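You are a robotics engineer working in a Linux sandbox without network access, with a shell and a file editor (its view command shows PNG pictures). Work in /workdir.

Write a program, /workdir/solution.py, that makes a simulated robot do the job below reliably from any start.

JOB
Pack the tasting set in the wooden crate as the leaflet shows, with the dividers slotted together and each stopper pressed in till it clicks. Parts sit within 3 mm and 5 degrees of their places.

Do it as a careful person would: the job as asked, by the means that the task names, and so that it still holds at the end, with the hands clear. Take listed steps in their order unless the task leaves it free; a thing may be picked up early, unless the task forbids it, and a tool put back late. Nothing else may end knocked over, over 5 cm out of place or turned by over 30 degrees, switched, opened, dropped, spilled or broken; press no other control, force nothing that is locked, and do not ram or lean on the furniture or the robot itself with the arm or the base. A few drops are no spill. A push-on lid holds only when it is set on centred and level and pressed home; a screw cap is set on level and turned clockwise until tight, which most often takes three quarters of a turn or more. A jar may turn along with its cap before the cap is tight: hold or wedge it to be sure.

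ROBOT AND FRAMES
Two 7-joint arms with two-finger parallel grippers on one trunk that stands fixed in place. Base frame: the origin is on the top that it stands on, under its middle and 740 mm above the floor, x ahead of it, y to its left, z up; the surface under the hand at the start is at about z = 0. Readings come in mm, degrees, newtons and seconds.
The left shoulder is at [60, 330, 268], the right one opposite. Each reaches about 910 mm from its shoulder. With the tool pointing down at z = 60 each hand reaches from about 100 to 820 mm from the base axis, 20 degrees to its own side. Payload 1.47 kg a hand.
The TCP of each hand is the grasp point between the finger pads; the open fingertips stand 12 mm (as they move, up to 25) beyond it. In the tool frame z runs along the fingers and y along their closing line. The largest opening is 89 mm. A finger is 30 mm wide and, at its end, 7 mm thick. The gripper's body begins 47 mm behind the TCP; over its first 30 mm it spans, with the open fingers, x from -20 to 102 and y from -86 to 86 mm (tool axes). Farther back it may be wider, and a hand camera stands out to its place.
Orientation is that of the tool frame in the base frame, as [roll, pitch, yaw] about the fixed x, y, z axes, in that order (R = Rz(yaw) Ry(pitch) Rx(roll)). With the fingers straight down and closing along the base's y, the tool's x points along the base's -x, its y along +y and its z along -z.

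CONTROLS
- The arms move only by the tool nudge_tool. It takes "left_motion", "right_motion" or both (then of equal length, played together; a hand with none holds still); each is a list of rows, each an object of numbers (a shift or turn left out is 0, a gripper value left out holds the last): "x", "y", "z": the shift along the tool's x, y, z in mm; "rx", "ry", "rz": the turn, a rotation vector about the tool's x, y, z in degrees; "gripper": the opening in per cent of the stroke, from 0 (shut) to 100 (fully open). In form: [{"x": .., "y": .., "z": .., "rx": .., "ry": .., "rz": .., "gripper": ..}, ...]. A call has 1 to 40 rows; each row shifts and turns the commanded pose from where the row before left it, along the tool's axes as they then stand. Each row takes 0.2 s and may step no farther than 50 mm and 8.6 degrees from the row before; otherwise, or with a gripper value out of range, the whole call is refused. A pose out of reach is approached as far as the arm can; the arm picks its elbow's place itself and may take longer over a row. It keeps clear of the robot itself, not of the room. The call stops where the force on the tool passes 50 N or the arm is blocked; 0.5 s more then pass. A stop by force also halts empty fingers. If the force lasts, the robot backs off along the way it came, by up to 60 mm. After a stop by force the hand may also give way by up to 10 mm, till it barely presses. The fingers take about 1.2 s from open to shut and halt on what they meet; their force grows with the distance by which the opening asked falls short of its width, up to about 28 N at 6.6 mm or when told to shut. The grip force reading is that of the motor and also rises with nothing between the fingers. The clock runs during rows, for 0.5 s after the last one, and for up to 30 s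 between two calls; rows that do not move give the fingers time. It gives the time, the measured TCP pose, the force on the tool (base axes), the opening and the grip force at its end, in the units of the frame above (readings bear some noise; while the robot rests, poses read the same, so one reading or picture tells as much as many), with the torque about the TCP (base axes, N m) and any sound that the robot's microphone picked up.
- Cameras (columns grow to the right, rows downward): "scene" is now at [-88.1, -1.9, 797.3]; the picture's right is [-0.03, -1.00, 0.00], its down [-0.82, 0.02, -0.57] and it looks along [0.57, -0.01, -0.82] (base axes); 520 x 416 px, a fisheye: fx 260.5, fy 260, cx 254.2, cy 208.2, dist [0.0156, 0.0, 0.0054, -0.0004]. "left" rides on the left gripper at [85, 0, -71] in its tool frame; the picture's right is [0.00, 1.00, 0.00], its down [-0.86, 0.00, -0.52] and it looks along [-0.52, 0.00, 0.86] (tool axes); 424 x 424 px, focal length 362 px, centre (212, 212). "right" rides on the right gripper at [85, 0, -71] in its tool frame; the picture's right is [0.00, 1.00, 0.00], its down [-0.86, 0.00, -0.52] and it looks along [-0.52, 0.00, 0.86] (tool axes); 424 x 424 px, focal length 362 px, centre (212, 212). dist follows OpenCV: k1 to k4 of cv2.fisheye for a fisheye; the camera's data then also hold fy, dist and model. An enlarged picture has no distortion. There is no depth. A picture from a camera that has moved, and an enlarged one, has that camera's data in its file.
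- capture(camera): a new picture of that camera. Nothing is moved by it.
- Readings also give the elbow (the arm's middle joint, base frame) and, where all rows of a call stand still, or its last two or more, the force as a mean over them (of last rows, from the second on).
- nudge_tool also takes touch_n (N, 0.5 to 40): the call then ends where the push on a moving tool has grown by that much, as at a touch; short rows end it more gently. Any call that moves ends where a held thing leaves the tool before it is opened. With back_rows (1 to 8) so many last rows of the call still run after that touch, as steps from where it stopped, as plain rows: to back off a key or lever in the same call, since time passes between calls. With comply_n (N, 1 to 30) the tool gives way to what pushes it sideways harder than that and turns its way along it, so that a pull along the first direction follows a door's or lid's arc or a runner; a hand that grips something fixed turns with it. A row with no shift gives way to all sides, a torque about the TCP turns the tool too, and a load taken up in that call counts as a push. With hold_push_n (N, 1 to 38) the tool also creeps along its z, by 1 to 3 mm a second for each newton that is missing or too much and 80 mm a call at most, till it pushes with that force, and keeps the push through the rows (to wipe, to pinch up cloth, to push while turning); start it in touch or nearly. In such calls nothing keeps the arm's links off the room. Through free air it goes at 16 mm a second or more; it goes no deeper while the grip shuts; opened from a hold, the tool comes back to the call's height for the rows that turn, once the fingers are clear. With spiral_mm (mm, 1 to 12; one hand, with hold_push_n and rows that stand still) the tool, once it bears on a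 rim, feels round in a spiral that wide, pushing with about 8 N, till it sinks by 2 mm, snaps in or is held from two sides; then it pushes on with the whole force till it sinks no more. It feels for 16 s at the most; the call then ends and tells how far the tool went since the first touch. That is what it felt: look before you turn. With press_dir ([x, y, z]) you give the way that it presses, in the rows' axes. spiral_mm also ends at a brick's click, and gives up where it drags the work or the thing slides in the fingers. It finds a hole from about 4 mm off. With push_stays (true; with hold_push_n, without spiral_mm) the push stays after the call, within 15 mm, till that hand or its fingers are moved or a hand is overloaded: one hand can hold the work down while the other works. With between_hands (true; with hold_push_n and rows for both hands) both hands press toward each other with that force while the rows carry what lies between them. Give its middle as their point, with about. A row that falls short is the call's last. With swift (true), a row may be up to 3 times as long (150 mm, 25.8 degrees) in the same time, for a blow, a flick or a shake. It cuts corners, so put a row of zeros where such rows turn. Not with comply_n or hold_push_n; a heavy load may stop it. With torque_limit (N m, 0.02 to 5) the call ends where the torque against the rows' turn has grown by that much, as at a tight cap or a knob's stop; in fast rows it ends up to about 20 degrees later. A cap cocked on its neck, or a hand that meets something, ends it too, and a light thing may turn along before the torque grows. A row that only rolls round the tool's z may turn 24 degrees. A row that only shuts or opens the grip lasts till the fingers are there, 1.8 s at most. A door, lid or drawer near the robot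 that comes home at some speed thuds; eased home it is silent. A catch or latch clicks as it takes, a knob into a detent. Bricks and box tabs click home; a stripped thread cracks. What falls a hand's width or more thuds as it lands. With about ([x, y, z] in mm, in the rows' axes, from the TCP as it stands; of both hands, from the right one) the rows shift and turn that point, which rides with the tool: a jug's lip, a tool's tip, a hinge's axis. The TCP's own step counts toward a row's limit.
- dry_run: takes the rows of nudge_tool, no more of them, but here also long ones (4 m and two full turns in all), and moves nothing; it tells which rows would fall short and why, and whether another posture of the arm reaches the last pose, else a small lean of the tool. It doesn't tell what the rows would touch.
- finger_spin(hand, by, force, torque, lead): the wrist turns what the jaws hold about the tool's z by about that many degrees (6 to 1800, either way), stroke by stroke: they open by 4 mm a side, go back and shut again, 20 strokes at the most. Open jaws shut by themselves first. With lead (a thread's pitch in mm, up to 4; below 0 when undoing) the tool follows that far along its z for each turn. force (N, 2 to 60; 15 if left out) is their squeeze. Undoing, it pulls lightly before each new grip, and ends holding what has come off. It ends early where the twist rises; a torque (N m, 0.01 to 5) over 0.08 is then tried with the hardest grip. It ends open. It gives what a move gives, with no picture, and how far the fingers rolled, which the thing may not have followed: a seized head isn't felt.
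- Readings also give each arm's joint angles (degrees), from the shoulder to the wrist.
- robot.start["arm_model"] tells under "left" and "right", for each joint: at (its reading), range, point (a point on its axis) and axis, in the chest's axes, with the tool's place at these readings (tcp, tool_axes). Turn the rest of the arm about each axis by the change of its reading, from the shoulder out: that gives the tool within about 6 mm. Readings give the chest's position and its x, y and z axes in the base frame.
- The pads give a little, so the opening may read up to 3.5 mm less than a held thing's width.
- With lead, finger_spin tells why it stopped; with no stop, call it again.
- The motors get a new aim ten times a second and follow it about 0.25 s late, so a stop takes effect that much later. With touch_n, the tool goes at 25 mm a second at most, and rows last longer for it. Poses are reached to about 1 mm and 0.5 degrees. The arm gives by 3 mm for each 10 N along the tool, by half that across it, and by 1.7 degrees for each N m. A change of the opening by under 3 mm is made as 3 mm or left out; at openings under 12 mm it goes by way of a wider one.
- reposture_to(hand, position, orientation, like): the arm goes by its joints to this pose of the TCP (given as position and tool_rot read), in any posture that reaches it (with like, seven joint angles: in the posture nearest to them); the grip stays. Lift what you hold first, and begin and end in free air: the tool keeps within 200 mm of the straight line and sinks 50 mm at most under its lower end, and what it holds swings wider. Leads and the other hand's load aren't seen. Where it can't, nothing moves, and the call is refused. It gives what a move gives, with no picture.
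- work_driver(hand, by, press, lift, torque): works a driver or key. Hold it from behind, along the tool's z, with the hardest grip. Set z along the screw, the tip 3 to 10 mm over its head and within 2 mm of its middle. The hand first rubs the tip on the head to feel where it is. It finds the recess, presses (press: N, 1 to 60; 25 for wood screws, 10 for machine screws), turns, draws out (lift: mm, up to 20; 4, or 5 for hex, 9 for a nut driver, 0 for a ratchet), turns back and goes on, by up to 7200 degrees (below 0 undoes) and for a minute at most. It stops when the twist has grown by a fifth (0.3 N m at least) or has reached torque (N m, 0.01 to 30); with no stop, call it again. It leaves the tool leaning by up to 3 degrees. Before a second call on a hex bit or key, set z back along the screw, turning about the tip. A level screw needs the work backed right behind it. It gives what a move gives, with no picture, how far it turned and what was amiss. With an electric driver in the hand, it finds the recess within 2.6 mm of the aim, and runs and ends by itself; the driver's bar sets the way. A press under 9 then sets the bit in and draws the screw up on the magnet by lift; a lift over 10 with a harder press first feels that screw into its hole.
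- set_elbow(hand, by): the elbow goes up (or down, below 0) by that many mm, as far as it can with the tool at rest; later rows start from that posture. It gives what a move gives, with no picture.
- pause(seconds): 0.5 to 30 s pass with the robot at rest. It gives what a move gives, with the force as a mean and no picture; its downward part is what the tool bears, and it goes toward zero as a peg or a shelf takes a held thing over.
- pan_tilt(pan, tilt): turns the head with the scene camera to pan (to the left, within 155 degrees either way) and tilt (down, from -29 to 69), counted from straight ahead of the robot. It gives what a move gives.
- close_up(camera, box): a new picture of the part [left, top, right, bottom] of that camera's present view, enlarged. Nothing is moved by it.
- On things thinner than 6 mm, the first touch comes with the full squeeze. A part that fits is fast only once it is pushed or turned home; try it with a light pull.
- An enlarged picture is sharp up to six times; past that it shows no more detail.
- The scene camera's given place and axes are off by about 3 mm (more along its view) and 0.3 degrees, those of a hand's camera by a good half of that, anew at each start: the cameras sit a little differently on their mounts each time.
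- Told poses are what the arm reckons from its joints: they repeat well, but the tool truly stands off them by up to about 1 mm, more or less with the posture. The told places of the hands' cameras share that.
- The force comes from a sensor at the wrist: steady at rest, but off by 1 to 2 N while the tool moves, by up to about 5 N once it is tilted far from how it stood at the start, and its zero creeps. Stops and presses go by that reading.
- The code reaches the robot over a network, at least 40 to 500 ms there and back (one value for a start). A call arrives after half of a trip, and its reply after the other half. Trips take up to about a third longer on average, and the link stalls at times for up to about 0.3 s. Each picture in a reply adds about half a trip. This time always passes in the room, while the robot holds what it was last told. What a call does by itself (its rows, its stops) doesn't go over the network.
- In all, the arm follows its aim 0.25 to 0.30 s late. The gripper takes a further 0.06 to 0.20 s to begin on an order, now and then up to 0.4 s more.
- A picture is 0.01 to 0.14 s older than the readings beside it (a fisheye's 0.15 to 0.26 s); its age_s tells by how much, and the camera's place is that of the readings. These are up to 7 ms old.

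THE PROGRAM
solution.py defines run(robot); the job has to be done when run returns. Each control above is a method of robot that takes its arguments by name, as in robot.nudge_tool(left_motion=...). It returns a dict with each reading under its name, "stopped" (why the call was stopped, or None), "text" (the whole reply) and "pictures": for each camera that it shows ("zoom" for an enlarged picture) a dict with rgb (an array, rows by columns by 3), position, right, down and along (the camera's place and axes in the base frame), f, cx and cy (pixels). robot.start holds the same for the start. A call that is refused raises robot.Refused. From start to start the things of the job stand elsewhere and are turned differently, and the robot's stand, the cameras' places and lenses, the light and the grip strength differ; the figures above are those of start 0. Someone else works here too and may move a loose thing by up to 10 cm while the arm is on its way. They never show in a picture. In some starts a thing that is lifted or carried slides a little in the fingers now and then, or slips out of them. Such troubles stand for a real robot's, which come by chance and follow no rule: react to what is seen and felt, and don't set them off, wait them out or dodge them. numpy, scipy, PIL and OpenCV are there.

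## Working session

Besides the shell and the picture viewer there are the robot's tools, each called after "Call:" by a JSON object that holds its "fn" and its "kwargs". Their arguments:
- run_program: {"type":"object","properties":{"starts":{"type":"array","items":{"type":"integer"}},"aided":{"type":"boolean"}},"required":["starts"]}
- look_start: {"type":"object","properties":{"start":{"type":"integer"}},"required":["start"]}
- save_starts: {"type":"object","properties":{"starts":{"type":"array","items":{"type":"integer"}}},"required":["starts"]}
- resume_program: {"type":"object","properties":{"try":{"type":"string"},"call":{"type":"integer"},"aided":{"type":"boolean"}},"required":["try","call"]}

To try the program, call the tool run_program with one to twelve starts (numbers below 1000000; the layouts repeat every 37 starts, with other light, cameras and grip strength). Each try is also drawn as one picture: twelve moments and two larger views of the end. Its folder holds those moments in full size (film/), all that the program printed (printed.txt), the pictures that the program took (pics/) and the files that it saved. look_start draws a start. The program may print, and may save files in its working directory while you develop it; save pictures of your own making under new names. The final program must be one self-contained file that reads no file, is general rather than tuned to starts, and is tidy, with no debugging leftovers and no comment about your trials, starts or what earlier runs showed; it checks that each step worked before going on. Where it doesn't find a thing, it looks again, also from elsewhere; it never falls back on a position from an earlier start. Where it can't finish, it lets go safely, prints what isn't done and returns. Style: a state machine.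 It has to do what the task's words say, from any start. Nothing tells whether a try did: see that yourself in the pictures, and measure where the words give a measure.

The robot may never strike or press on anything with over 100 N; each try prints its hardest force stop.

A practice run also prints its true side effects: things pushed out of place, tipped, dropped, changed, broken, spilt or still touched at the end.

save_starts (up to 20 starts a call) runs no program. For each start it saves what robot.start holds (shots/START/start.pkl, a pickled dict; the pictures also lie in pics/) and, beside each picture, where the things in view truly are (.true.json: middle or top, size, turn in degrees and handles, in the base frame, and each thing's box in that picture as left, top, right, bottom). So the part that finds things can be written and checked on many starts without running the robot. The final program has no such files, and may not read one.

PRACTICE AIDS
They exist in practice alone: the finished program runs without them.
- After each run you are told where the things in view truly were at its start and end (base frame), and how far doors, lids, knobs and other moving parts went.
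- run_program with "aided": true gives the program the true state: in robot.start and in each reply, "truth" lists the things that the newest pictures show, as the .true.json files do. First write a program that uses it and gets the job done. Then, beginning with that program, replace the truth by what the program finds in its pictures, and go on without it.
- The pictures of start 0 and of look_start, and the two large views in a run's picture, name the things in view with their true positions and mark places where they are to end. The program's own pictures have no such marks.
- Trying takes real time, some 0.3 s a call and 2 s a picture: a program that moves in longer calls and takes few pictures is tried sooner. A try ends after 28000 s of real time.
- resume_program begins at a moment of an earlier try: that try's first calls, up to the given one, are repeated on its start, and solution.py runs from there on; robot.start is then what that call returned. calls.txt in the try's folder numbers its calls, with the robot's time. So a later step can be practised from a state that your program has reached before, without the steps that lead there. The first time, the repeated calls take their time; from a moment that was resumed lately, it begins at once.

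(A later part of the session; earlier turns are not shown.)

```bash
cd /workdir; cat src/f_*.py src/g_*.py src/h_*.py
```

```text
# ---------------------------------------------------------------- dividers

LONG, SHORT, DIVIDER_HEIGHT, DIVIDER_THICKNESS, SLOT_MOUTH = 231.0, 166.0, 45.0, 3.0, 10.0
DIVIDER_FIT = 0.25   # the score of a divider that is really there


def top_edges(length, spacing):
    """The long edges of a divider's top. Its frame lies at the middle of its foot, with x along it."""
    edges = mirrored(line((-length / 2, DIVIDER_THICKNESS / 2, DIVIDER_HEIGHT),
                          (length / 2, DIVIDER_THICKNESS / 2, DIVIDER_HEIGHT), Y, spacing), 1)
    from_slot = np.abs(edges[:, :1] - [-PITCH, 0, PITCH]).min(1)
    return edges[from_slot > SLOT_MOUTH / 2] if length == LONG else edges


def divider_score(views, length, p, R, mm):
    """How clearly a standing divider shows: by its bright top, and by its ends against the mat."""
    x, top = length / 2, DIVIDER_HEIGHT
    tips = mirrored(line((x, -1, top), (x, 1, top), X, 0.7), 0)
    ends = mirrored(line((x, 0, 8), (x, 0, top), X, 4), 0)
    return (0.6 * bright_steps(views, top_edges(length, 4 * max(mm, 2)), p, R, min(mm, 2))
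            + 0.15 * bright_steps(views, tips, p, R, mm) - 0.25 * grey_steps(views, ends, p, R, mm))


@dataclass(eq=False)
class Divider:
    length: float
    pose: Pose

    def __str__(self):
        return "long divider" if self.length == LONG else "short divider"

    @property
    def p(self):
        return self.pose.p

    def frames(self, _):
        return self.pose.R @ about_z(np.array([0, math.pi]))

    def moved(self, pose):
        return replace(self, pose=pose @ self.pose)

    def skin(self):
        return self.pose.out(box_points((-self.length / 2, self.length / 2), (0, 0), (0, DIVIDER_HEIGHT), 15))

    def distance(self, points):
        return box_distance(self.pose.into(points) - DIVIDER_HEIGHT / 2 * Z,
                            np.array([self.length, DIVIDER_THICKNESS, DIVIDER_HEIGHT]) / 2)


def fit_divider(views, divider, sizes=(2.0, 0.8)):
    pose, value = fit_flat(lambda p, R, mm: divider_score(views, divider.length, p, R, mm),
                           as_row(divider.pose), MAT_TOP, sizes, 100)
    return replace(divider, pose=pose), value


def find_dividers(views, mat, lengths):
    """The dividers of these lengths that stand in the rack, on the left part of the mat."""
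    rows = np.stack(np.meshgrid(np.arange(-330, -200, 6.0), np.arange(-130, 150, 1.5), np.radians([-2, 0, 2])), -1).reshape(-1, 3)
    rows = np.column_stack([mat.out(rows * [1, 1, 0])[:, :2], rows[:, 2] + mat.yaw])
    scores = {length: divider_score(views, length, *flat_poses(rows, MAT_TOP), 4) for length in (SHORT, LONG)}
    free, pairs = np.ones(len(rows), bool), []
    for _ in lengths:
        x, y, yaw = rows[free][(scores[SHORT] + scores[LONG])[free].argmax()]
        aside = np.abs(flat_pose(x, y, 0, yaw).into(rows)[:, 1])
        starts = {length: rows[aside < 6][scores[length][aside < 6].argmax()] for length in scores}
        pairs.append({length: fit_divider(views, Divider(length, flat_pose(x, y, MAT_TOP, yaw)), (4, 2, 0.8))
                      for length, (x, y, yaw) in starts.items()})
        free &= aside > 25
    pairs.sort(key=lambda pair: pair[LONG][1] - pair[SHORT][1])
    fits = [pair[length] for pair, length in zip(pairs, sorted(lengths))]
    return [divider for divider, value in fits if value > DIVIDER_FIT]


DIVIDER_SEATS = ([Divider(LONG, flat_pose(0, y, CRATE_FLOOR, 0)) for y in (PITCH / 2, -PITCH / 2)]
                 + [Divider(SHORT, flat_pose(x, 0, CRATE_FLOOR, math.pi / 2)) for x in (0, PITCH, -PITCH)])


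def grid_edges(seats):
    """The edges of the crate's rim and of the dividers that sit in it."""
    return np.vstack([CRATE_EDGES] + [np.hstack(placed(top_edges(seat.length, 7), seat.pose.p, seat.pose.R)) for seat in seats])


# ---------------------------------------------------------------- the table as a whole

def place(shape, colour, column):
    """Where a solid is to end, in the crate's frame."""
    x, y = (column - 1.5) * PITCH, (COLOURS.index(colour) - 1) * PITCH
    return Solid(shape, colour, np.array([x, y, CRATE_FLOOR + shape.half]), Z)


def stopper_on(bottle):
    """A stopper that sits in the bottle's mouth, not yet pressed in."""
    return Solid(STOPPER, "brown", bottle.along(BOTTLE.half + STOPPER.half - CORK_LENGTH + 1), bottle.axis)


BOTTLE_PLACES = [place(BOTTLE, colour, 0) for colour in COLOURS]
GLASS_PLACES = [place(GLASS, colour, column) for colour in COLOURS for column in (1, 2, 3)]
TABLE = ((-60, -620), (690, 420))
WALL_X, RAIL_HEIGHT = 700.0, 21.0
AMPLE = 15.0        # more room than this makes no difference


def block_distance(pose, half, height, points):
    return box_distance(pose.into(points), np.append(half, height))


def rod_distance(a, b, radius, points):
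    a, b = np.array(a, float), np.array(b, float)
    part = ((points - a) @ (b - a) / dist(a, b) ** 2).clip(0, 1)
    return np.linalg.norm(points - a - part[..., None] * (b - a), axis=-1) - radius


def post_distance(x, y, radius, height, points):
    side, top = np.hypot(points[..., 0] - x, points[..., 1] - y) - radius, points[..., 2] - height
    return np.hypot(side.clip(0), top.clip(0)) + np.maximum(side, top).clip(None, 0)


def find_cloth(views):
    """Points that fill the yellow cloth: those that no view shows as anything else."""
    grid = np.stack(np.meshgrid(np.arange(0, 700, 6.0), np.arange(-760, -150, 6.0), np.arange(3, 64, 6.0)), -1).reshape(-1, 3)
    yellow = other = 0
    for view in views:
        cloth = cv2.morphologyEx(view.mask("yellow"), cv2.MORPH_CLOSE, np.ones((9, 9)))
        glass = sum(view.mask(name) for name in COLOURS)
        yellow = yellow + view.at(cloth * view.free, grid)
        other = other + view.at((1 - cloth - glass).clip(0) * view.free, grid)
    return grid[(yellow > 1.5) & (other < 0.5)]


class World:
    """What is known of the things on the table."""

    def __init__(self):
        self.mat = self.crate = self.stand = self.rack = self.leaflet = flat_pose(5000, 0, 0, 0)    # not seen yet
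        self.cloth = None
        self.racked, self.loose = [], []            # dividers and solids still to be packed
        self.seated = []                            # the filled ones of DIVIDER_SEATS
        self.packed = {}                            # place: the solid in it, in the crate's frame
        self.corked, self.pressed = set(), set()    # places of bottles

    def contents(self):
        solids = {place: solid.moved(self.crate) for place, solid in self.packed.items()}
        return [*solids.values()] + [stopper_on(solids[place]) for place in solids if place in self.corked]

    def unseen(self):
        """The shapes and colours of the solids that are neither packed nor known to lie about."""
        wanted = Counter([(place.shape, place.colour) for place in BOTTLE_PLACES + GLASS_PLACES if place not in self.packed]
                         + [(STOPPER, "brown")] * (len(BOTTLE_PLACES) - len(self.corked)))
        return wanted - Counter((solid.shape, solid.colour) for solid in self.loose)

    def places_for(self, solid):
        """The free places for a solid, the nearest first; a stopper's are those of the open bottles."""
        if solid.shape is STOPPER:
            return [place for place in reversed(BOTTLE_PLACES) if place in self.packed and place not in self.corked]
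        free = [place for place in BOTTLE_PLACES + GLASS_PLACES
                if place not in self.packed and (place.shape, place.colour) == (solid.shape, solid.colour)]
        return sorted(free, key=lambda place: dist(self.crate.out(place.p), solid.p) > PITCH / 2)

    def ground(self, points, upright=True):
        """The height of what a thing would rest on at these places; only upright ones go into holes and cells."""
        flat = points * [1, 1, 0]

        def on(pose, half):
            return (np.abs(pose.into(flat)[..., :2]) < half).all(-1)
        in_hole = np.linalg.norm(flat[..., None, :2] - stand_holes(self.stand)[:, :2], axis=-1).min(-1) < 13
        return np.select([in_hole & upright, on(self.stand, STAND_HALF), on(self.crate, CRATE_INSIDE), on(self.mat, MAT_HALF)],
                         [MAT_TOP + STAND_HEIGHT - CORK_LENGTH + 1, MAT_TOP + STAND_HEIGHT, FLOOR if upright else RIM - 1, MAT_TOP], 0.0)

    def wood_distance(self, points):
        return np.minimum(block_distance(self.crate, CRATE_HALF, CRATE_HEIGHT, points),
                          block_distance(self.stand, STAND_HALF, STAND_HEIGHT, points))

    def room(self, centres, radii, without=None, enough=AMPLE):
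        """How far balls are from everything but the table, the mat, the crate and the stand."""
        x, y, z = np.moveaxis(self.leaflet.into(centres), -1, 0)
        leaflet = np.maximum.reduce([np.abs(x) - LEAFLET_HALF_WIDTH - 3, z * LEAFLET_UP[1] - y * LEAFLET_UP[2] - 3,
                                     y - 190, z - LEAFLET_LENGTH * LEAFLET_UP[2] - 5])
        room = np.minimum.reduce(
            [leaflet, WALL_X - centres[..., 0], block_distance(self.rack, (45, 100), RAIL_HEIGHT, centres),
             post_distance(0, 0, 53, 57, centres), box_distance(centres - [0, 0, 108], np.array([85, 31, 14])),
             rod_distance((-20, 0, 60), (-130, 0, 750), 33, centres)]
            + [post_distance(*shoulder(hand)[:2], *size, centres) for hand in SIDE for size in ((68, 18), (64, 330))]) - radii
        radii = np.broadcast_to(radii, room.shape)
        low = centres[..., 2] - radii < 130 + enough
        points, sizes, nearest = centres[low], radii[low], room[low]
        for thing in self.racked + self.loose + self.contents():
            if without is None or dist(thing.p[:2], without.p[:2]) > 8:
                near = np.linalg.norm(points - thing.p, axis=-1) - sizes < enough + (125 if isinstance(thing, Divider) else 55)
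                if near.any():
                    nearest[near] = np.minimum(nearest[near], thing.distance(points[near]) - sizes[near])
        if self.cloth is not None:
            near = box_distance(points - (self.cloth.mins + self.cloth.maxes) / 2, (self.cloth.maxes - self.cloth.mins) / 2) - sizes < enough
            nearest[near] = np.minimum(nearest[near], self.cloth.query(points[near])[0] - sizes[near])
        room[low] = nearest
        return room.clip(None, enough)

    def clearance(self, centres, radii, without=None):
        """The least room of each set of balls. Flat, firm things are known well, so less room is needed there."""
        firm = np.minimum.reduce([centres[..., 2], block_distance(self.mat, MAT_HALF, MAT_TOP, centres), self.wood_distance(centres)])
        return np.minimum(4 * (firm - radii - 1.2), self.room(centres, radii, without)).min(-1)

    def spots(self, without, count, shun=None):
        """Free, level places on which a thing can be set down, away from the one to shun."""
        grid = np.stack(np.meshgrid(np.arange(140, 620, 15.0), np.arange(-520, 420, 15.0), [0.0]), -1).reshape(-1, 3)
        grid[:, 2] = self.ground(grid)
        level = np.ptp(self.ground(grid[:, None] + 36 * heading(np.arange(8) * math.pi / 4)), axis=1) < 1
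        room = np.minimum(self.room(grid + 15 * Z, 0.0, without, 100.0), self.wood_distance(grid))
        merit = np.where(level & (room > 45), room - 0.1 * np.linalg.norm(grid - [330, -200, 0], axis=1), -np.inf)
        if shun is not None:
            merit[np.linalg.norm(grid - shun.p, axis=1) < 200] = -np.inf
        spots = []
        while len(spots) < count and merit.max() > -np.inf:
            spots.append(grid[merit.argmax()])
            merit[np.linalg.norm(grid - spots[-1], axis=1) < 100] = -np.inf
        return spots

    def skyline(self):
        """A height that no loose thing reaches, wherever someone may have put it."""
        return max([RIM] + [MAT_TOP + 2 * solid.shape.half for solid in self.loose]) + 8


# ---------------------------------------------------------------- planning

BACK_OFF = 70.0         # a thing is looked at, and left, from this far
LEAN_COST = 12.0        # for each square radian
FLIP_COST = 14.0        # for a posture with the wrist flipped
SLACK = 10.0            # a plan is looked for only if it may save this much
READY = {hand: np.radians([25, -25, 0, 120, 0, 85, 0]) for hand in SIDE}

# Where the pads may hold a solid: the height over its foot, the place on the pad (across, and back from the tip), a cost.
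GRIPS = {GLASS: [(55, 0, 7, 0), (44, 0, 10, 0.5), (30, 0, 10, 1)],
         BOTTLE: [(84, 0, 8, 0), (44, 0, 11, 1.5), (30, 0, 11, 1.5), (16, 0, 11, 3)],
         STOPPER: [(18.5, x, 4, abs(x) / 3) for x in (0, 4, -4, 8, -8)] + [(16.5, x, 2.5, 7) for x in (12, -12)]}


@dataclass
class Grasp:
    thing: object       # as it lies in the tool frame
    width: float
    cost: float = 0.0
    lever: float = 0.0  # from the thing's middle to the pads

    @property
    def opening(self):
        """The gap with which the fingers come and go."""
        return 22.0 if isinstance(self.thing, Divider) else 2 * self.thing.shape.radius + 8

    def tool_poses(self, target, reference):
        """Places and turns of the tool with which the held thing is where the target is."""
        if isinstance(self.thing, Divider):
            own = self.thing.pose.R
        else:
            side = unit(Y - self.thing.axis[1] * self.thing.axis)
            own = np.column_stack([np.cross(side, self.thing.axis), side, self.thing.axis])
        R = target.frames(reference) @ own.T
        return target.p - R @ self.thing.p, R


def solid_grasps(shape):
    """The ways to hold a solid across its axis, at every angle to the fingers, that its shape allows."""
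    grasps, heights = [], np.linspace(-shape.half, shape.half, 96)
    for height, across, depth, cost in GRIPS[shape]:
        height -= shape.half
        tip = tip_reach(2 * shape.radius_at(height))
        for angle in np.radians(np.arange(-135, 136, 15)):
            axis = np.array([math.sin(angle), 0, -math.cos(angle)])
            solid = Solid(shape, "", np.array([across, 0, tip - depth]) - height * axis, axis)
            x, _, z = solid.along(heights).T
            width = 2 * shape.radius_at(heights[(np.abs(x) < 15) & (z < tip) & (z > tip - 43)]).max()
            hand = hand_balls(width)
            if (solid.distance(hand[:, :3]) - 1.3 * hand[:, 3]).min() > -0.6 and width < 2 * shape.radius_at(height) + 4:
                grasps.append(Grasp(solid, width, cost + 0.12 * abs(height * axis[0]), abs(height)))
    return grasps


def divider_grasp(length):
    """At its middle, with the fingertips 21 mm below its top."""
    return Grasp(Divider(length, Pose((tip_reach(DIVIDER_THICKNESS) + DIVIDER_HEIGHT - 21) * Z, FINGERS_DOWN)), DIVIDER_THICKNESS)


@dataclass
class Station:
    """A tool pose at which a thing is taken or left, with the way out of it."""
    target: object
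    pose: Pose
    way: np.ndarray
    q: np.ndarray       # the arm's posture, backed off
    cost: float

    @property
    def above(self):
        return self.pose.shifted(BACK_OFF * self.way)


@dataclass
class Plan:
    hand: str
    grasp: Grasp
    pick: Station
    put: Station

    @property
    def cost(self):
        return self.grasp.cost + self.pick.cost + self.put.cost


def carried(balls_, p, R):
    """Where the balls of the tool frame are, for a batch of tool poses."""
    return balls_[:, :3] @ R.swapaxes(-1, -2) + p[..., None, :], balls_[:, 3]


class Planner:
    def __init__(self, world, arms):
        self.world, self.arms = world, arms
        self.grasps = {shape: solid_grasps(shape) for shape in GRIPS}
        self.failed = {hand: [] for hand in SIDE}       # tool poses at which something went wrong

    def arm_room(self, hand, q):
        """The room of an arm in these postures; the robot gives the other arm's shoulder a wide berth."""
        arm, gripper = arm_balls(hand, q), carried(hand_balls(STROKE)[::3], *forward(hand, q)[:2])
        x, y, _ = shoulder(hand)
        apart = [(post_distance(x, -y, 120, 620, centres) - radii).min(-1) for centres, radii in (arm, gripper)]
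        return np.minimum.reduce([self.world.clearance(*arm), *apart])

    def arm_cost(self, hand, q, short):
        """What postures cost; endless where they fall short, lie at a limit or touch something."""
        margin = np.degrees(joint_margin(q))
        room = self.arm_room(hand, q)
        stretch = (rad(25) - q[..., 3]).clip(0) + (rad(15) - np.abs(q[..., 5])).clip(0)
        cost = 0.3 * (20 - margin).clip(0) + 0.3 * (AMPLE - room) + 20 * stretch + 0.7 * np.abs(q - self.arms.joints(hand)).max(-1)
        return np.where((short < 1) & (margin > 5) & (room > 0), cost, np.inf)

    def station(self, hand, targets, grasp, without, least=1.5, slanted=False, flipped=None):
        """The best station for any of the targets, with at least that much room.

        Its way is upright, or may be slanted with the tool. Unless told otherwise, the wrist stays as it is.
        """
        poses = [grasp.tool_poses(target, self.world.crate.R[:, 1]) for target in targets]
        p, R = (np.concatenate(part) for part in zip(*poses))
        index = np.repeat(np.arange(len(targets)), len(poses[0][0]))
        opened = hand_balls(grasp.opening)
        keep = R[:, 2, 2] < 0.04
        p, R, index = p[keep], R[keep], index[keep]
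        room = self.world.clearance(*carried(np.vstack([opened, finger_balls(grasp.width)]), p, R), without)
        if not (room > least).any():
            return None
        p, R, index, room = (part[room > least] for part in (p, R, index, room))
        q, short = posture(hand, p, R, is_flipped(self.arms.joints(hand)) if flipped is None else flipped)
        lean = np.arccos(-R[:, 2, 2].clip(-1, 1))
        cost = self.arm_cost(hand, q, short) + LEAN_COST * lean ** 2
        cost += 3 * (np.linalg.norm(R - self.arms.tool(hand).R, axis=(1, 2)) > 0.2)
        for pose in self.failed[hand]:
            cost += 20 * (np.linalg.norm(p - pose.p, axis=1) < 25) * (np.linalg.norm(R - pose.R, axis=(1, 2)) < 0.5)
        order = np.argsort(cost + 1.2 * (8 - room).clip(0))[:min(10, np.isfinite(cost).sum())]
        options = [(i, Z, 0.0) for i in order] + [(i, -R[i, :, 2], 2.0) for i in order if slanted and 0.2 < lean[i] < 1.1]
        if not options:
            return None
        order, way, extra = (np.array(part) for part in zip(*options))
        p, R, room = p[order], R[order], room[order]
        load = balls(grasp.thing.skin()[::3])
        for back in (8, 18, 32, 50, BACK_OFF):
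            own = grasp.thing.distance(opened[:, :3] + back * way[:, None] @ R) - opened[:, 3]
            room = np.minimum.reduce([room, self.world.clearance(*carried(opened, p + back * way, R), without), 4 * own.min(1) - 3])
            if back > 30:
                room = np.minimum(room, 4 + self.world.room(*carried(load, p + back * way, R), without).min(1))
        q, short = follow(hand, q[order], p + BACK_OFF * way, R, 2)
        cost = np.where((room > least) & (short < 1), cost[order] + extra + 1.2 * (8 - room).clip(0), np.inf)
        i = cost.argmin()
        return Station(targets[index[order[i]]], Pose(p[i], R[i]), way[i], q[i], cost[i]) if cost[i] < 70 else None

    def press_station(self, hand, top):
        """A station at which the shut fingertips are at this point."""
        spot = Solid(STOPPER, "", top - STOPPER.half * Z, Z)
        tips = Solid(STOPPER, "", (tip_reach(0) + STOPPER.half) * Z, -Z)
        grasp = Grasp(tips, 0.0)
        return self.station(hand, [spot], grasp, spot, -20.0) or self.station(hand, [spot], grasp, spot, -20.0, flipped=False)

    def plan(self, hand, flipped, thing, goals, limit):
        """The best way, below a cost limit, to bring a thing to one of the goals, which all have the same tilt."""
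        if isinstance(thing, Divider):
            options = [(0.0, divider_grasp(thing.length))]
        else:
            options = [(grasp.cost + LEAN_COST * sum((math.acos(-grasp.thing.axis[2]) - end.tilt) ** 2 for end in (thing, goals[0])),
                        replace(grasp, thing=replace(grasp.thing, colour=thing.colour)))
                       for grasp in self.grasps[thing.shape] if grasp.lever * math.sin(thing.tilt) < 33]
        best = None
        for bound, grasp in sorted(options, key=lambda option: option[0]):
            if bound + SLACK > limit:
                break
            pick = self.station(hand, [thing], grasp, thing, slanted=True, flipped=flipped)
            put = pick and grasp.cost + pick.cost < limit and self.station(hand, goals, grasp, thing, flipped=flipped)
            if put and Plan(hand, grasp, pick, put).cost < limit:
                best = Plan(hand, grasp, pick, put)
                limit = best.cost
        return best

    def best_plan(self, hands, thing, stages):
        """The best plan for any of the stages: sets of goals, each with the cost of what is then left to do."""
        ways = [(8.0 * i, hand, False) for i, hand in enumerate(hands)]
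        ways += [(extra + FLIP_COST, hand, True) for extra, hand, _ in ways if dist(thing.p[:2], shoulder(hand)[:2]) < 300]
        best, least = None, 100.0
        for later, goals in stages:
            for extra, hand, flipped in ways:
                plan = self.plan(hand, flipped, thing, goals, least - later - extra)
                if plan:
                    best, least = plan, plan.cost + later + extra
        return best

    def resting_goals(self, solid, shun=None):
        """Stages on the table: standing, and lying or a little above that."""
        spots = self.world.spots(solid, 5, shun) if isinstance(solid, Solid) else []
        if not spots:
            return []
        height, rise = solid.shape.stances[1]
        axes = math.cos(rise) * heading(np.radians(np.arange(90, 271, 45))) + math.sin(rise) * Z
        return ([(20, [replace(solid, p=spot + (solid.shape.half + 1) * Z, axis=Z) for spot in spots])]
                + [(42 + drop, [replace(solid, p=spot + (height + drop) * Z, axis=axis) for spot in spots[:3] for axis in axes])
                   for drop in ((1, 6, 11) if solid.shape is STOPPER else (1,))])

    def refuge(self, hand, grasp, pick):
        """A station at which to get rid of a held thing: on a free spot, or else where it was taken."""
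        for _, goals in self.resting_goals(grasp.thing.moved(pick.pose)):
            station = self.station(hand, goals, grasp, None, 0.0)
            if station:
                return station
        return pick

    def viewpoint(self, hand, point, tried, taken):
        """A tool pose from which the hand's camera sees a point closely, from a side that is still missing."""
        yaws = np.radians(np.arange(0, 360, 20))
        R = np.concatenate([tool_down(yaws, rad(dip) - CAMERA_DIP) for dip in (50, 66)])
        sight = R @ [-math.cos(CAMERA_DIP), 0, math.sin(CAMERA_DIP)]
        p = point - 290 * sight - R @ CAMERA_AT
        q, short = posture(hand, p, R)
        line_of_sight = point - np.arange(50, 200, 12)[:, None] * sight[:, None]
        hidden = np.minimum(self.world.room(line_of_sight, 0.0), self.world.wood_distance(line_of_sight)).min(1)
        cost = self.arm_cost(hand, q, short) + np.repeat([0, 2], len(yaws)) + (12 - hidden).clip(0)
        cost[self.world.clearance(*carried(hand_balls(STROKE), p, R)) < 12] = np.inf
        for pose in tried:
            apart = np.abs(wrap(np.tile(yaws, 2) - pose.yaw - math.pi))
            cost += np.where(apart < rad(30), np.inf, 12 * (rad(110) - apart).clip(0) * any(pose is other for other in taken))
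        i = cost.argmin()
        return Pose(p[i], R[i]) if cost[i] < np.inf else None

    def route(self, hand, goal, q_goal, load, floor):
        """Poses that lead to the goal: up, across as low as there is room above the floor, and down."""
        start, q_start = self.arms.tool(hand), self.arms.joints(hand)
        if is_flipped(q_start) != is_flipped(q_goal):
            return None
        for knots in ([q_start, q_goal], [q_start, READY[hand], q_goal])[:1 if is_flipped(q_goal) else 2]:
            q = np.vstack([q_start] + [np.linspace(a, b, 2 + int(np.abs(a - b).max() / rad(4)))[1:] for a, b in zip(knots, knots[1:])])
            p, R = forward(hand, q)[:2]
            part = np.linspace(0, 1, len(q))[:, None]
            p += (1 - part) * (start.p - p[0]) + part * (goal.p - p[-1])
            R[0], R[-1], p[:, 2] = start.R, goal.R, np.linspace(start.p[2], goal.p[2], len(q))
            centres, radii = carried(load, p, R)
            ends = self.world.clearance(centres[[0, -1]], radii).min()
            lowest = (p[:, 2] - (centres[..., 2] - radii).min(1)).max() + floor
            for level in lowest + np.array([0, 20, 45, 75, 110, 150, 200, 260]):
                across = np.column_stack([p[:, :2], p[:, 2].clip(level)])
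                legs = [np.linspace(start.p, across[0], 5)[:-1], across, np.linspace(across[-1], goal.p, 5)[1:]]
                path, at = np.vstack(legs), np.r_[[0] * 4, 0:len(q), [-1] * 4]
                room = self.world.clearance(*carried(load, path, R[at]))
                if room.min() > min(ends, 8) - 2 and room[4:-4].min() > (min(ends, 12) - 2 if level < p[[0, -1], 2].max() else 12):
                    postures, short = follow(hand, q[at], path, R[at], 3)
                    if short.max() < 3 and self.arm_room(hand, postures).min() > 0:
                        return [start, *map(Pose, across, R), goal]
        return None
```

```bash
cd /workdir; cat src/i_*.py; sed -n 1,260p src/j_*.py
```

```text
# ---------------------------------------------------------------- arms and cameras

class Trouble(Exception):
    """A step didn't go as planned."""


GIVE = 1.2      # N for each mm that the tool is sent into something firm


def as_step(change):
    return dict(zip(("x", "y", "z", "rx", "ry", "rz"), map(float, [*change.p, *np.degrees(rotvec(change.R))])))


def snapped(start, pose):
    """The arm goes by whole steps of 1 mm and half a degree: the nearest to a pose that they lead to."""
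    def whole(change, step):
        return np.where(np.abs(change) > 0.65 * step, np.round(change / step) * step, 0.0)
    return Pose(start.p + whole(pose.p - start.p, 1.0), turn(whole(rotvec(pose.R @ start.R.T), rad(0.5))) @ start.R)


def steps_along(start, poses, mm, degrees=8.0):
    """Rows that lead through the poses, with a rest at each sharp corner."""
    rows, direction = [], None
    for pose in poses:
        shift = pose.p - start.p
        if dist(shift) > 5:
            if direction is not None and unit(shift) @ direction < 0.7:
                rows += [{}, {}]
            direction = unit(shift)
        count = math.ceil(max(dist(shift) / mm, start.angle_to(pose) / rad(degrees)) - 1e-6)
        way = [start.towards(pose, part) for part in np.linspace(0, 1, count + 1)]
        rows += [as_step(a.inverse() @ b) for a, b in zip(way, way[1:])]
        start = pose
    return rows


class Arms:
    def __init__(self, robot):
        self.robot, self.readings = robot, robot.start

    def tool(self, hand):
        return Pose(np.array(self.readings[f"{hand}_position"], float),
                    Rotation.from_euler("xyz", self.readings[f"{hand}_tool_rot"], degrees=True).as_matrix())

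    def joints(self, hand):
        return np.radians(self.readings[f"{hand}_joint angles"])

    def gap(self, hand):
        return self.readings[f"{hand}_finger_gap"]

    def force(self, hand):
        return np.array(self.readings[f"{hand}_wrist_force"], float)

    def play(self, hand, rows, touch=None):
        """Run rows; tells whether a touch ended them."""
        for first in range(0, len(rows), 40):
            self.readings = self.robot.nudge_tool(**{f"{hand}_motion": rows[first:first + 40]}, **({"touch_n": touch} if touch else {}))
            stop = self.readings["stopped"]
            if stop and touch and "as much as was asked" in stop:
                return True
            if stop:
                raise Trouble(stop)
        return False

    def hindrance(self, hand, poses):
        """What would keep the arm from going through the poses, if anything."""
        picks = np.unique(np.r_[0, 1, np.linspace(0, len(poses) - 1, 36).astype(int), len(poses) - 2].clip(0, len(poses) - 1))
        rows = steps_along(self.tool(hand), [poses[i] for i in picks], 4000, 170)
        rows = [row for row in rows if row]
        text = self.robot.dry_run(**{f"{hand}_motion": rows})["text"] if rows else ""
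        return "" if "every row is in reach" in text else text

    def move(self, hand, poses, mm=45.0, touch=None, gap=None):
        start = self.tool(hand)
        rows = steps_along(start, [*poses[:-1], snapped(start, poses[-1])], mm) + [{}]
        if gap is not None:
            rows[0] = dict(rows[0], gripper=100 * gap / STROKE)
        return self.play(hand, rows, touch)

    def reach(self, hand, pose, touch=None):
        """Make up what the tool is short of a pose, and come to rest."""
        for _ in range(2):
            tool = self.tool(hand)
            if not steps_along(tool, [snapped(tool, pose)], 25.0):
                return False
            if self.move(hand, [pose], 25.0, touch):
                return True
        if dist(self.tool(hand).p, pose.p) > 3:
            raise Trouble("the arm falls short")
        return False

    def shift(self, hand, shifts):
        """Shift the tool's aim, which lies beyond the tool while that bears on something."""
        R = self.tool(hand).R
        self.play(hand, [as_step(Pose(shift @ R, np.eye(3))) for shift in shifts] + [{}])

    def grip(self, hand, gap):
        self.play(hand, [{"gripper": 100 * gap / STROKE}, {}, {}])

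    def rest(self):
        self.readings = self.robot.pause(seconds=0.5)

    def raise_elbow(self, hand, q):
        """Bring the elbow back up, if it has sagged from where it is in that posture."""
        sag = forward(hand, q)[2][3, 2] - self.readings[f"{hand}_elbow"][2]
        if sag > 15:
            self.readings = self.robot.set_elbow(hand=hand, by=float(sag))

    def reposture(self, hand, q):
        p, R = forward(hand, q)[:2]
        self.readings = self.robot.reposture_to(hand=hand, position=p.tolist(), like=np.degrees(q).tolist(),
                                                orientation=Rotation.from_matrix(R).as_euler("xyz", degrees=True).tolist())


@dataclass
class Shot:
    """A picture, and how the arms stood."""
    camera: str
    picture: dict
    joints: dict
    tools: dict
    gaps: dict


class Eyes:
    def __init__(self, robot, arms):
        self.robot, self.arms = robot, arms
        self.plain = dict(robot.start["pictures"])       # each camera's last picture that was not enlarged
        self.casts = {camera: np.zeros(2) for camera in self.plain}
        self.mounts = {hand: arms.tool(hand).inverse() @ View(self.plain[hand]).pose for hand in SIDE}
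        self.head = None
        self.correction = None                           # of the scene camera's pose, as the head now stands

    def turn_head(self, pan, tilt):
        if self.head != (pan, tilt):
            self.head, self.correction = (pan, tilt), None
            self.arms.readings = self.robot.pan_tilt(pan=pan, tilt=tilt)
            self.arms.rest()
            self.shoot("scene")

    def shoot(self, camera, at=None, half=0.0):
        """Take a picture; with a point, an enlarged one that reaches about that far around it."""
        if at is None:
            picture = self.plain[camera] = self.robot.capture(camera=camera)["pictures"][camera]
        else:
            plain = View(self.plain[camera])
            if camera in SIDE:
                plain.pose = self.arms.tool(camera) @ self.mounts[camera]
            size = np.array(plain.free.shape[::-1], float)
            reach = min(half * plain.f / dist(at, plain.pose.p), size.min() / 2)
            centre = plain.project(at).clip(reach, size - reach)
            picture = self.robot.close_up(camera=camera, box=[*map(float, centre - reach), *map(float, centre + reach)])["pictures"]["zoom"]
        return Shot(camera, picture, *({hand: read(hand) for hand in SIDE} for read in (self.arms.joints, self.arms.tool, self.arms.gap)))

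    def develop(self, shot):
        view = View(shot.picture, self.casts[shot.camera])
        if shot.camera in SIDE:
            view.pose = shot.tools[shot.camera] @ self.mounts[shot.camera]
        elif self.correction:
            view.pose = self.correction @ view.pose
        hide_robot(view, shot.joints, shot.tools, shot.gaps, shot.camera)
        return view

    def look(self, camera, at=None, half=0.0):
        return self.develop(self.shoot(camera, at, half))

    def calibrate(self, shots):
        """Learn a camera's colour cast and, for a hand with open fingers, its true place; gives the views."""
        camera = shots[0].camera
        self.casts[camera] = np.median([colour_cast(shot.picture["rgb"]) for shot in shots], axis=0)
        if camera in SIDE:
            views = [View(shot.picture, self.casts[camera]) for shot in shots]
            for view in views:
                view.pose = self.mounts[camera]
            self.mounts[camera] = self.mounts[camera].shifted(calibrate_mount(views)[0])
        return [self.develop(shot) for shot in shots]


# ---------------------------------------------------------------- the job

def camera_pose(x, y, z, yaw, dip):
    """The tool pose with the hand's camera at this place, looking that way (in degrees)."""
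    R = tool_down(rad(yaw), rad(dip) - CAMERA_DIP)
    return Pose(np.array([x, y, z]) - R @ CAMERA_AT, R)


PARKED = {"left": Pose(np.array([-130.0, 750, 330]), tool_down(rad(30))),
          "right": Pose(np.array([150.0, -760, 350]), tool_down(rad(-150)))}
HEAD_POSES = [(-3, 62), (-15, 55), (12, 68)]
TOURS = [[camera_pose(*row) for row in rows] for rows in (
    [(220, -600, 430, 90, 65), (620, -330, 430, 180, 68), (540, -20, 430, 180, 72), (330, 130, 430, 180, 68),
     (330, -130, 430, 180, 68), (400, -420, 430, 180, 72)],
    [(480, -560, 430, 120, 66), (330, -330, 430, -10, 64), (330, -20, 430, -20, 62), (260, 230, 430, -90, 62),
     (200, -120, 430, -110, 64)])]
SWING_HEIGHT = 290.0    # the arm changes its posture no lower than this
CRATE_FIT = 0.25        # the score of a crate that is really there
CENTRED = 2.0           # a solid farther than this from its place is set in again
SEARCH = 1.6 * np.array([0 * X, 0 * X, X, -X, Y, -Y])    # how the aim is varied when a thing doesn't go in
MOST_TROUBLES, MOST_TRIES, MOST_STATES = 20, 7, 900


class Job:
    """The state machine. Each state is a method that gives the next one."""

    def __init__(self, robot):
        self.robot, self.world, self.arms = robot, World(), Arms(robot)
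        self.eyes, self.planner = Eyes(robot, self.arms), Planner(self.world, self.arms)
        self.hand = None        # the one at work; the other is parked
        self.plan = None
        self.place = None       # where in the crate the plan leads, if it does
        self.grasp = None       # how a thing is held, if one is
        self.exit = None        # the pose to back off to, while the fingers are among things
        self.views = []         # of the whole table, from the last survey
        self.tries = Counter()
        self.troubles = 0
        self.reviewed = False

    def run(self):
        state = self.begin
        for _ in range(MOST_STATES):
            try:
                state = state()
            except (Trouble, self.robot.Refused) as trouble:
                print(f"Trouble in state {state.__name__}: {trouble}")
                self.troubles += 1
                state = self.recover if self.troubles < MOST_TROUBLES else None
            if state is None:
                break
        self.finish()

    # ------------------------------------------------------------ moving

    def try_travel(self, pose, q=None, gap=None, floor=None):
        """Go to a pose, over all that is on the table; tells whether there was a way."""
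        hand, arms = self.hand, self.arms
        load = hand_balls(max(arms.gap(hand), gap or 0))
        if self.grasp:
            load = np.vstack([load, balls(self.grasp.thing.skin()[::2], 1.0)])
        if q is None:
            q = posture(hand, pose.p, pose.R)[0]
        if is_flipped(q) and not is_flipped(arms.joints(hand)):
            high = pose.at_height(SWING_HEIGHT)
            q_high = posture(hand, high.p, high.R)[0]
            if is_flipped(q_high) or not self.try_travel(high, q_high, gap):
                return False
            arms.reposture(hand, follow(hand, q, high.p, high.R)[0])
        for attempt in range(2):
            path = self.planner.route(hand, pose, q, load, floor or self.world.skyline())
            hindrance = arms.hindrance(hand, path) if path else "no route"
            if not hindrance:
                arms.move(hand, path, 35.0 if self.grasp else 45.0, gap=gap)
                arms.raise_elbow(hand, q)
                arms.reach(hand, pose)
                arms.rest()
                return True
            if attempt or is_flipped(q) or "no clear posture" in hindrance:
                return False
            high = arms.tool(hand).at_height(max(arms.tool(hand).p[2], SWING_HEIGHT))
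            if not arms.hindrance(hand, [high]):
                arms.move(hand, [high])
                arms.reposture(hand, posture(hand, high.p, high.R)[0])

    def travel(self, pose, q=None, gap=None, floor=None):
        if not self.try_travel(pose, q, gap, floor):
            raise Trouble("no way leads there")

    def park(self, floor=None):
        q = posture(self.hand, PARKED[self.hand].p, PARKED[self.hand].R)[0]
        self.travel(PARKED[self.hand], q, STROKE, floor)
        if np.abs(self.arms.joints(self.hand) - q).max() > rad(20):
            self.arms.reposture(self.hand, q)

    def use(self, hand):
        if self.hand not in (None, hand):
            self.park()
        self.hand = hand

    def approach(self, station, gap=None):
        """Go to a station's backed-off pose; tells whether the arm got there and can go on in."""
        if (self.try_travel(station.above, station.q, gap)
                and not self.arms.hindrance(self.hand, [station.pose, station.pose.shifted(-8 * Z)])):
            return True
        self.planner.failed[self.hand].append(station.pose)
        return False

    def is_at(self, pose):
        tool = self.arms.tool(self.hand)
        return dist(tool.p, pose.p) < 14 and tool.angle_to(pose) < rad(18)

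    def go_in(self, station, pose, touch=5.0):
        """Go from a station's backed-off pose to a pose on its way; tells whether something was felt before."""
        hand, arms = self.hand, self.arms
        arms.reach(hand, station.above)
        self.exit = station.above
        return arms.move(hand, [pose], 10.0, touch) or arms.reach(hand, pose, touch)

    def sink_to(self, z, touch):
        """Go straight down till something is felt, and ease off; gives how far above the height z that was."""
        hand, arms = self.hand, self.arms
        unloaded = arms.force(hand)[2]
        if arms.move(hand, [arms.tool(hand).at_height(z - 7)], 2.0, touch):
            arms.rest()
        height, push = arms.tool(hand).p[2] - z, arms.force(hand)[2] - unloaded
        if push > 2:
            arms.shift(hand, [(push - 1) / GIVE * Z])
        return height

    def lower(self, station, sink, touch=4.0):
        """Go down till something is felt, about sink below a station; gives how far above that it was."""
        z = station.pose.p[2] - sink
        if self.go_in(station, station.pose.shifted(7 * Z), touch):
            return self.arms.tool(self.hand).p[2] - z
        return self.sink_to(z, touch)

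    def back_off(self):
        if self.exit is not None:
            self.arms.move(self.hand, [self.exit], 18.0)
            self.arms.reach(self.hand, self.exit)
            self.arms.rest()
            self.exit = None

    def let_go(self):
        grasp, self.grasp = self.grasp, None
        self.arms.grip(self.hand, grasp.opening - 2)
        self.back_off()

    # ------------------------------------------------------------ looking

    def shots_from(self, poses):
        shots = [self.eyes.shoot(self.hand) for pose in poses if self.try_travel(pose, gap=STROKE)]
        if not shots:
            raise Trouble("the camera can't be brought there")
        return shots

    def views_around(self, point, half, count):
        """Close views of a point from different sides, one after the other."""
        tried, taken = [], []
        while len(taken) < count and (pose := self.planner.viewpoint(self.hand, point, tried, taken)):
            tried.append(pose)
            if self.try_travel(pose, gap=STROKE):
                taken.append(pose)
                yield self.eyes.look(self.hand, point, half)

    def close_views(self, solid):
        return list(self.views_around(solid.p, 4 * solid.shape.half, 3))

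    def identify(self, views, sure, region=TABLE):
        """Find the solids that are still to be packed, beyond those that are sure."""
        world = self.world
        for view in views:
            view.hide(world.leaflet.out([x * X + up * LEAFLET_UP for x in (-200, 200) for up in (15, LEAFLET_LENGTH)]))
        finder = Finder(views, world.ground, region)
        for solid in world.contents() + sure:
            finder.explain(solid)
        world.loose = list(sure)
        for colour in (*reversed(COLOURS), "brown"):
            while shapes := [shape for shape, tint in world.unseen() if tint == colour]:
                solid = finder.next(shapes, colour)
                if solid is None:
                    break
                finder.explain(solid)
                world.loose.append(solid)

    def check_free(self, view, point, but=None):
        """Make sure that no unknown glass or bottle stands near a point."""
        finder = Finder([view], self.world.ground, (point[:2] - 90, point[:2] + 90))
        for solid in self.world.loose + self.world.contents() + [but] * (but is not None):
            finder.explain(solid, 6.0)
        for colour in COLOURS:
            stranger = finder.next([GLASS, BOTTLE], colour)
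            if stranger and stranger.fit > GOOD_FIT and showing(view, stranger)[0] > 0.6:
                raise Trouble(f"a {stranger} has been put near by")

    def find_again(self, thing):
        """Fit a thing anew, from the hand that is about to take it."""
        view = self.eyes.look(self.hand)
        if isinstance(thing, Divider):
            seen, value = fit_divider([view, self.eyes.look("scene", thing.p, 170)], thing)
            if value < DIVIDER_FIT:
                raise Trouble(f"the {thing} is no longer there")
            return seen
        views = [self.eyes.look(self.hand, thing.p, 40)] if thing.shape is STOPPER else [view]
        seen, value = track(views, thing, self.world.ground)
        if value < SEEN_FIT:
            raise Trouble(f"the {thing} is no longer there")
        self.check_free(view, thing.p, seen)
        return seen

    def sight_grasp(self, view):
        """See whether the held solid has slid down between the pads or turned there; one view hardly tells its distance."""
        tool, thing = self.arms.tool(self.hand), self.grasp.thing
        if abs(self.arms.gap(self.hand) - self.grasp.width) > 5:
            raise Trouble(f"the {thing} is no longer held as it was")
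        if isinstance(thing, Solid):
            solid, (x, y, z) = thing.moved(tool), tool.R.T
            views = [self.eyes.look(self.hand, solid.p, 28)] if solid.shape is STOPPER else [view]
            pads = tool.out((tip_reach(self.grasp.width) - 8) * Z)
            best, top = solid, fit_solid(views, solid, 0.4 * tool.R.T, rad(1) * y)[1]
            for shift, swing, lead in (([5 * unit(y[2] * y - Z), 0.4 * x], rad(2) * y, 0.04), ([2 * x, 2 * z], rad(10) * y, 0.1)):
                seen, value = fit_solid(views, solid, shift, swing, (4.0, 2.0, 0.7), pivot=pads)
                if value > max(top + lead, SEEN_FIT) and dist(seen.along(-seen.shape.half), solid.along(-solid.shape.half)) > 2:
                    best, top = seen, value
            self.grasp = replace(self.grasp, thing=best.moved(tool.inverse()))

    def crate_views(self, views):
        """The views, without what lies over the crate."""
        things = self.world.contents() + ([self.grasp.thing.moved(self.arms.tool(self.hand))] if self.grasp else [])
        views = [copy(view) for view in views]
        for view in views:
            view.free = view.free.copy()
            for thing in things:
                skin = thing.skin()
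                view.hide(skin[skin[:, 2] > RIM - 5])
        return views

    def sight_crate(self, view):
        """Fit the crate anew; tells whether it was still about where it had been."""
        world, edges = self.world, grid_edges(self.world.seated)
        near, scene = self.crate_views([view, self.eyes.look("scene", world.crate.p, 250)])
        crate, value = fit_crate([scene], world.crate, edges=edges)
        if value < CRATE_FIT or dist(crate.p, world.crate.p) > 4:
            crate, value = find_crate([scene])
            if value < CRATE_FIT:
                raise Trouble("the crate can't be seen")
        if dist(crate.p, world.crate.p) < 6 and near.sees(crate.out(edges[:, :3])).mean() > 0.2:
            trust = 0.25 if self.grasp and isinstance(self.grasp.thing, Divider) else 1.0      # it hides much
            crate = crate.towards(fit_crate([near], crate, (3, 1.5, 0.8), edges)[0], trust)
        moved, world.crate = dist(crate.p, world.crate.p), crate
        return moved < 6

    def sight_packed(self, views, place):
        """Fit a solid that stands in the crate."""
        solid, value = fit_solid(views, self.world.packed[place].moved(self.world.crate), 3 * np.eye(3)[:2], [], (3.0, 1.5, 0.7), RIM)
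        if value < SEEN_FIT:
            raise Trouble(f"the {solid} doesn't stand in its cell")
        self.world.packed[place] = solid.moved(self.world.crate.inverse())
```

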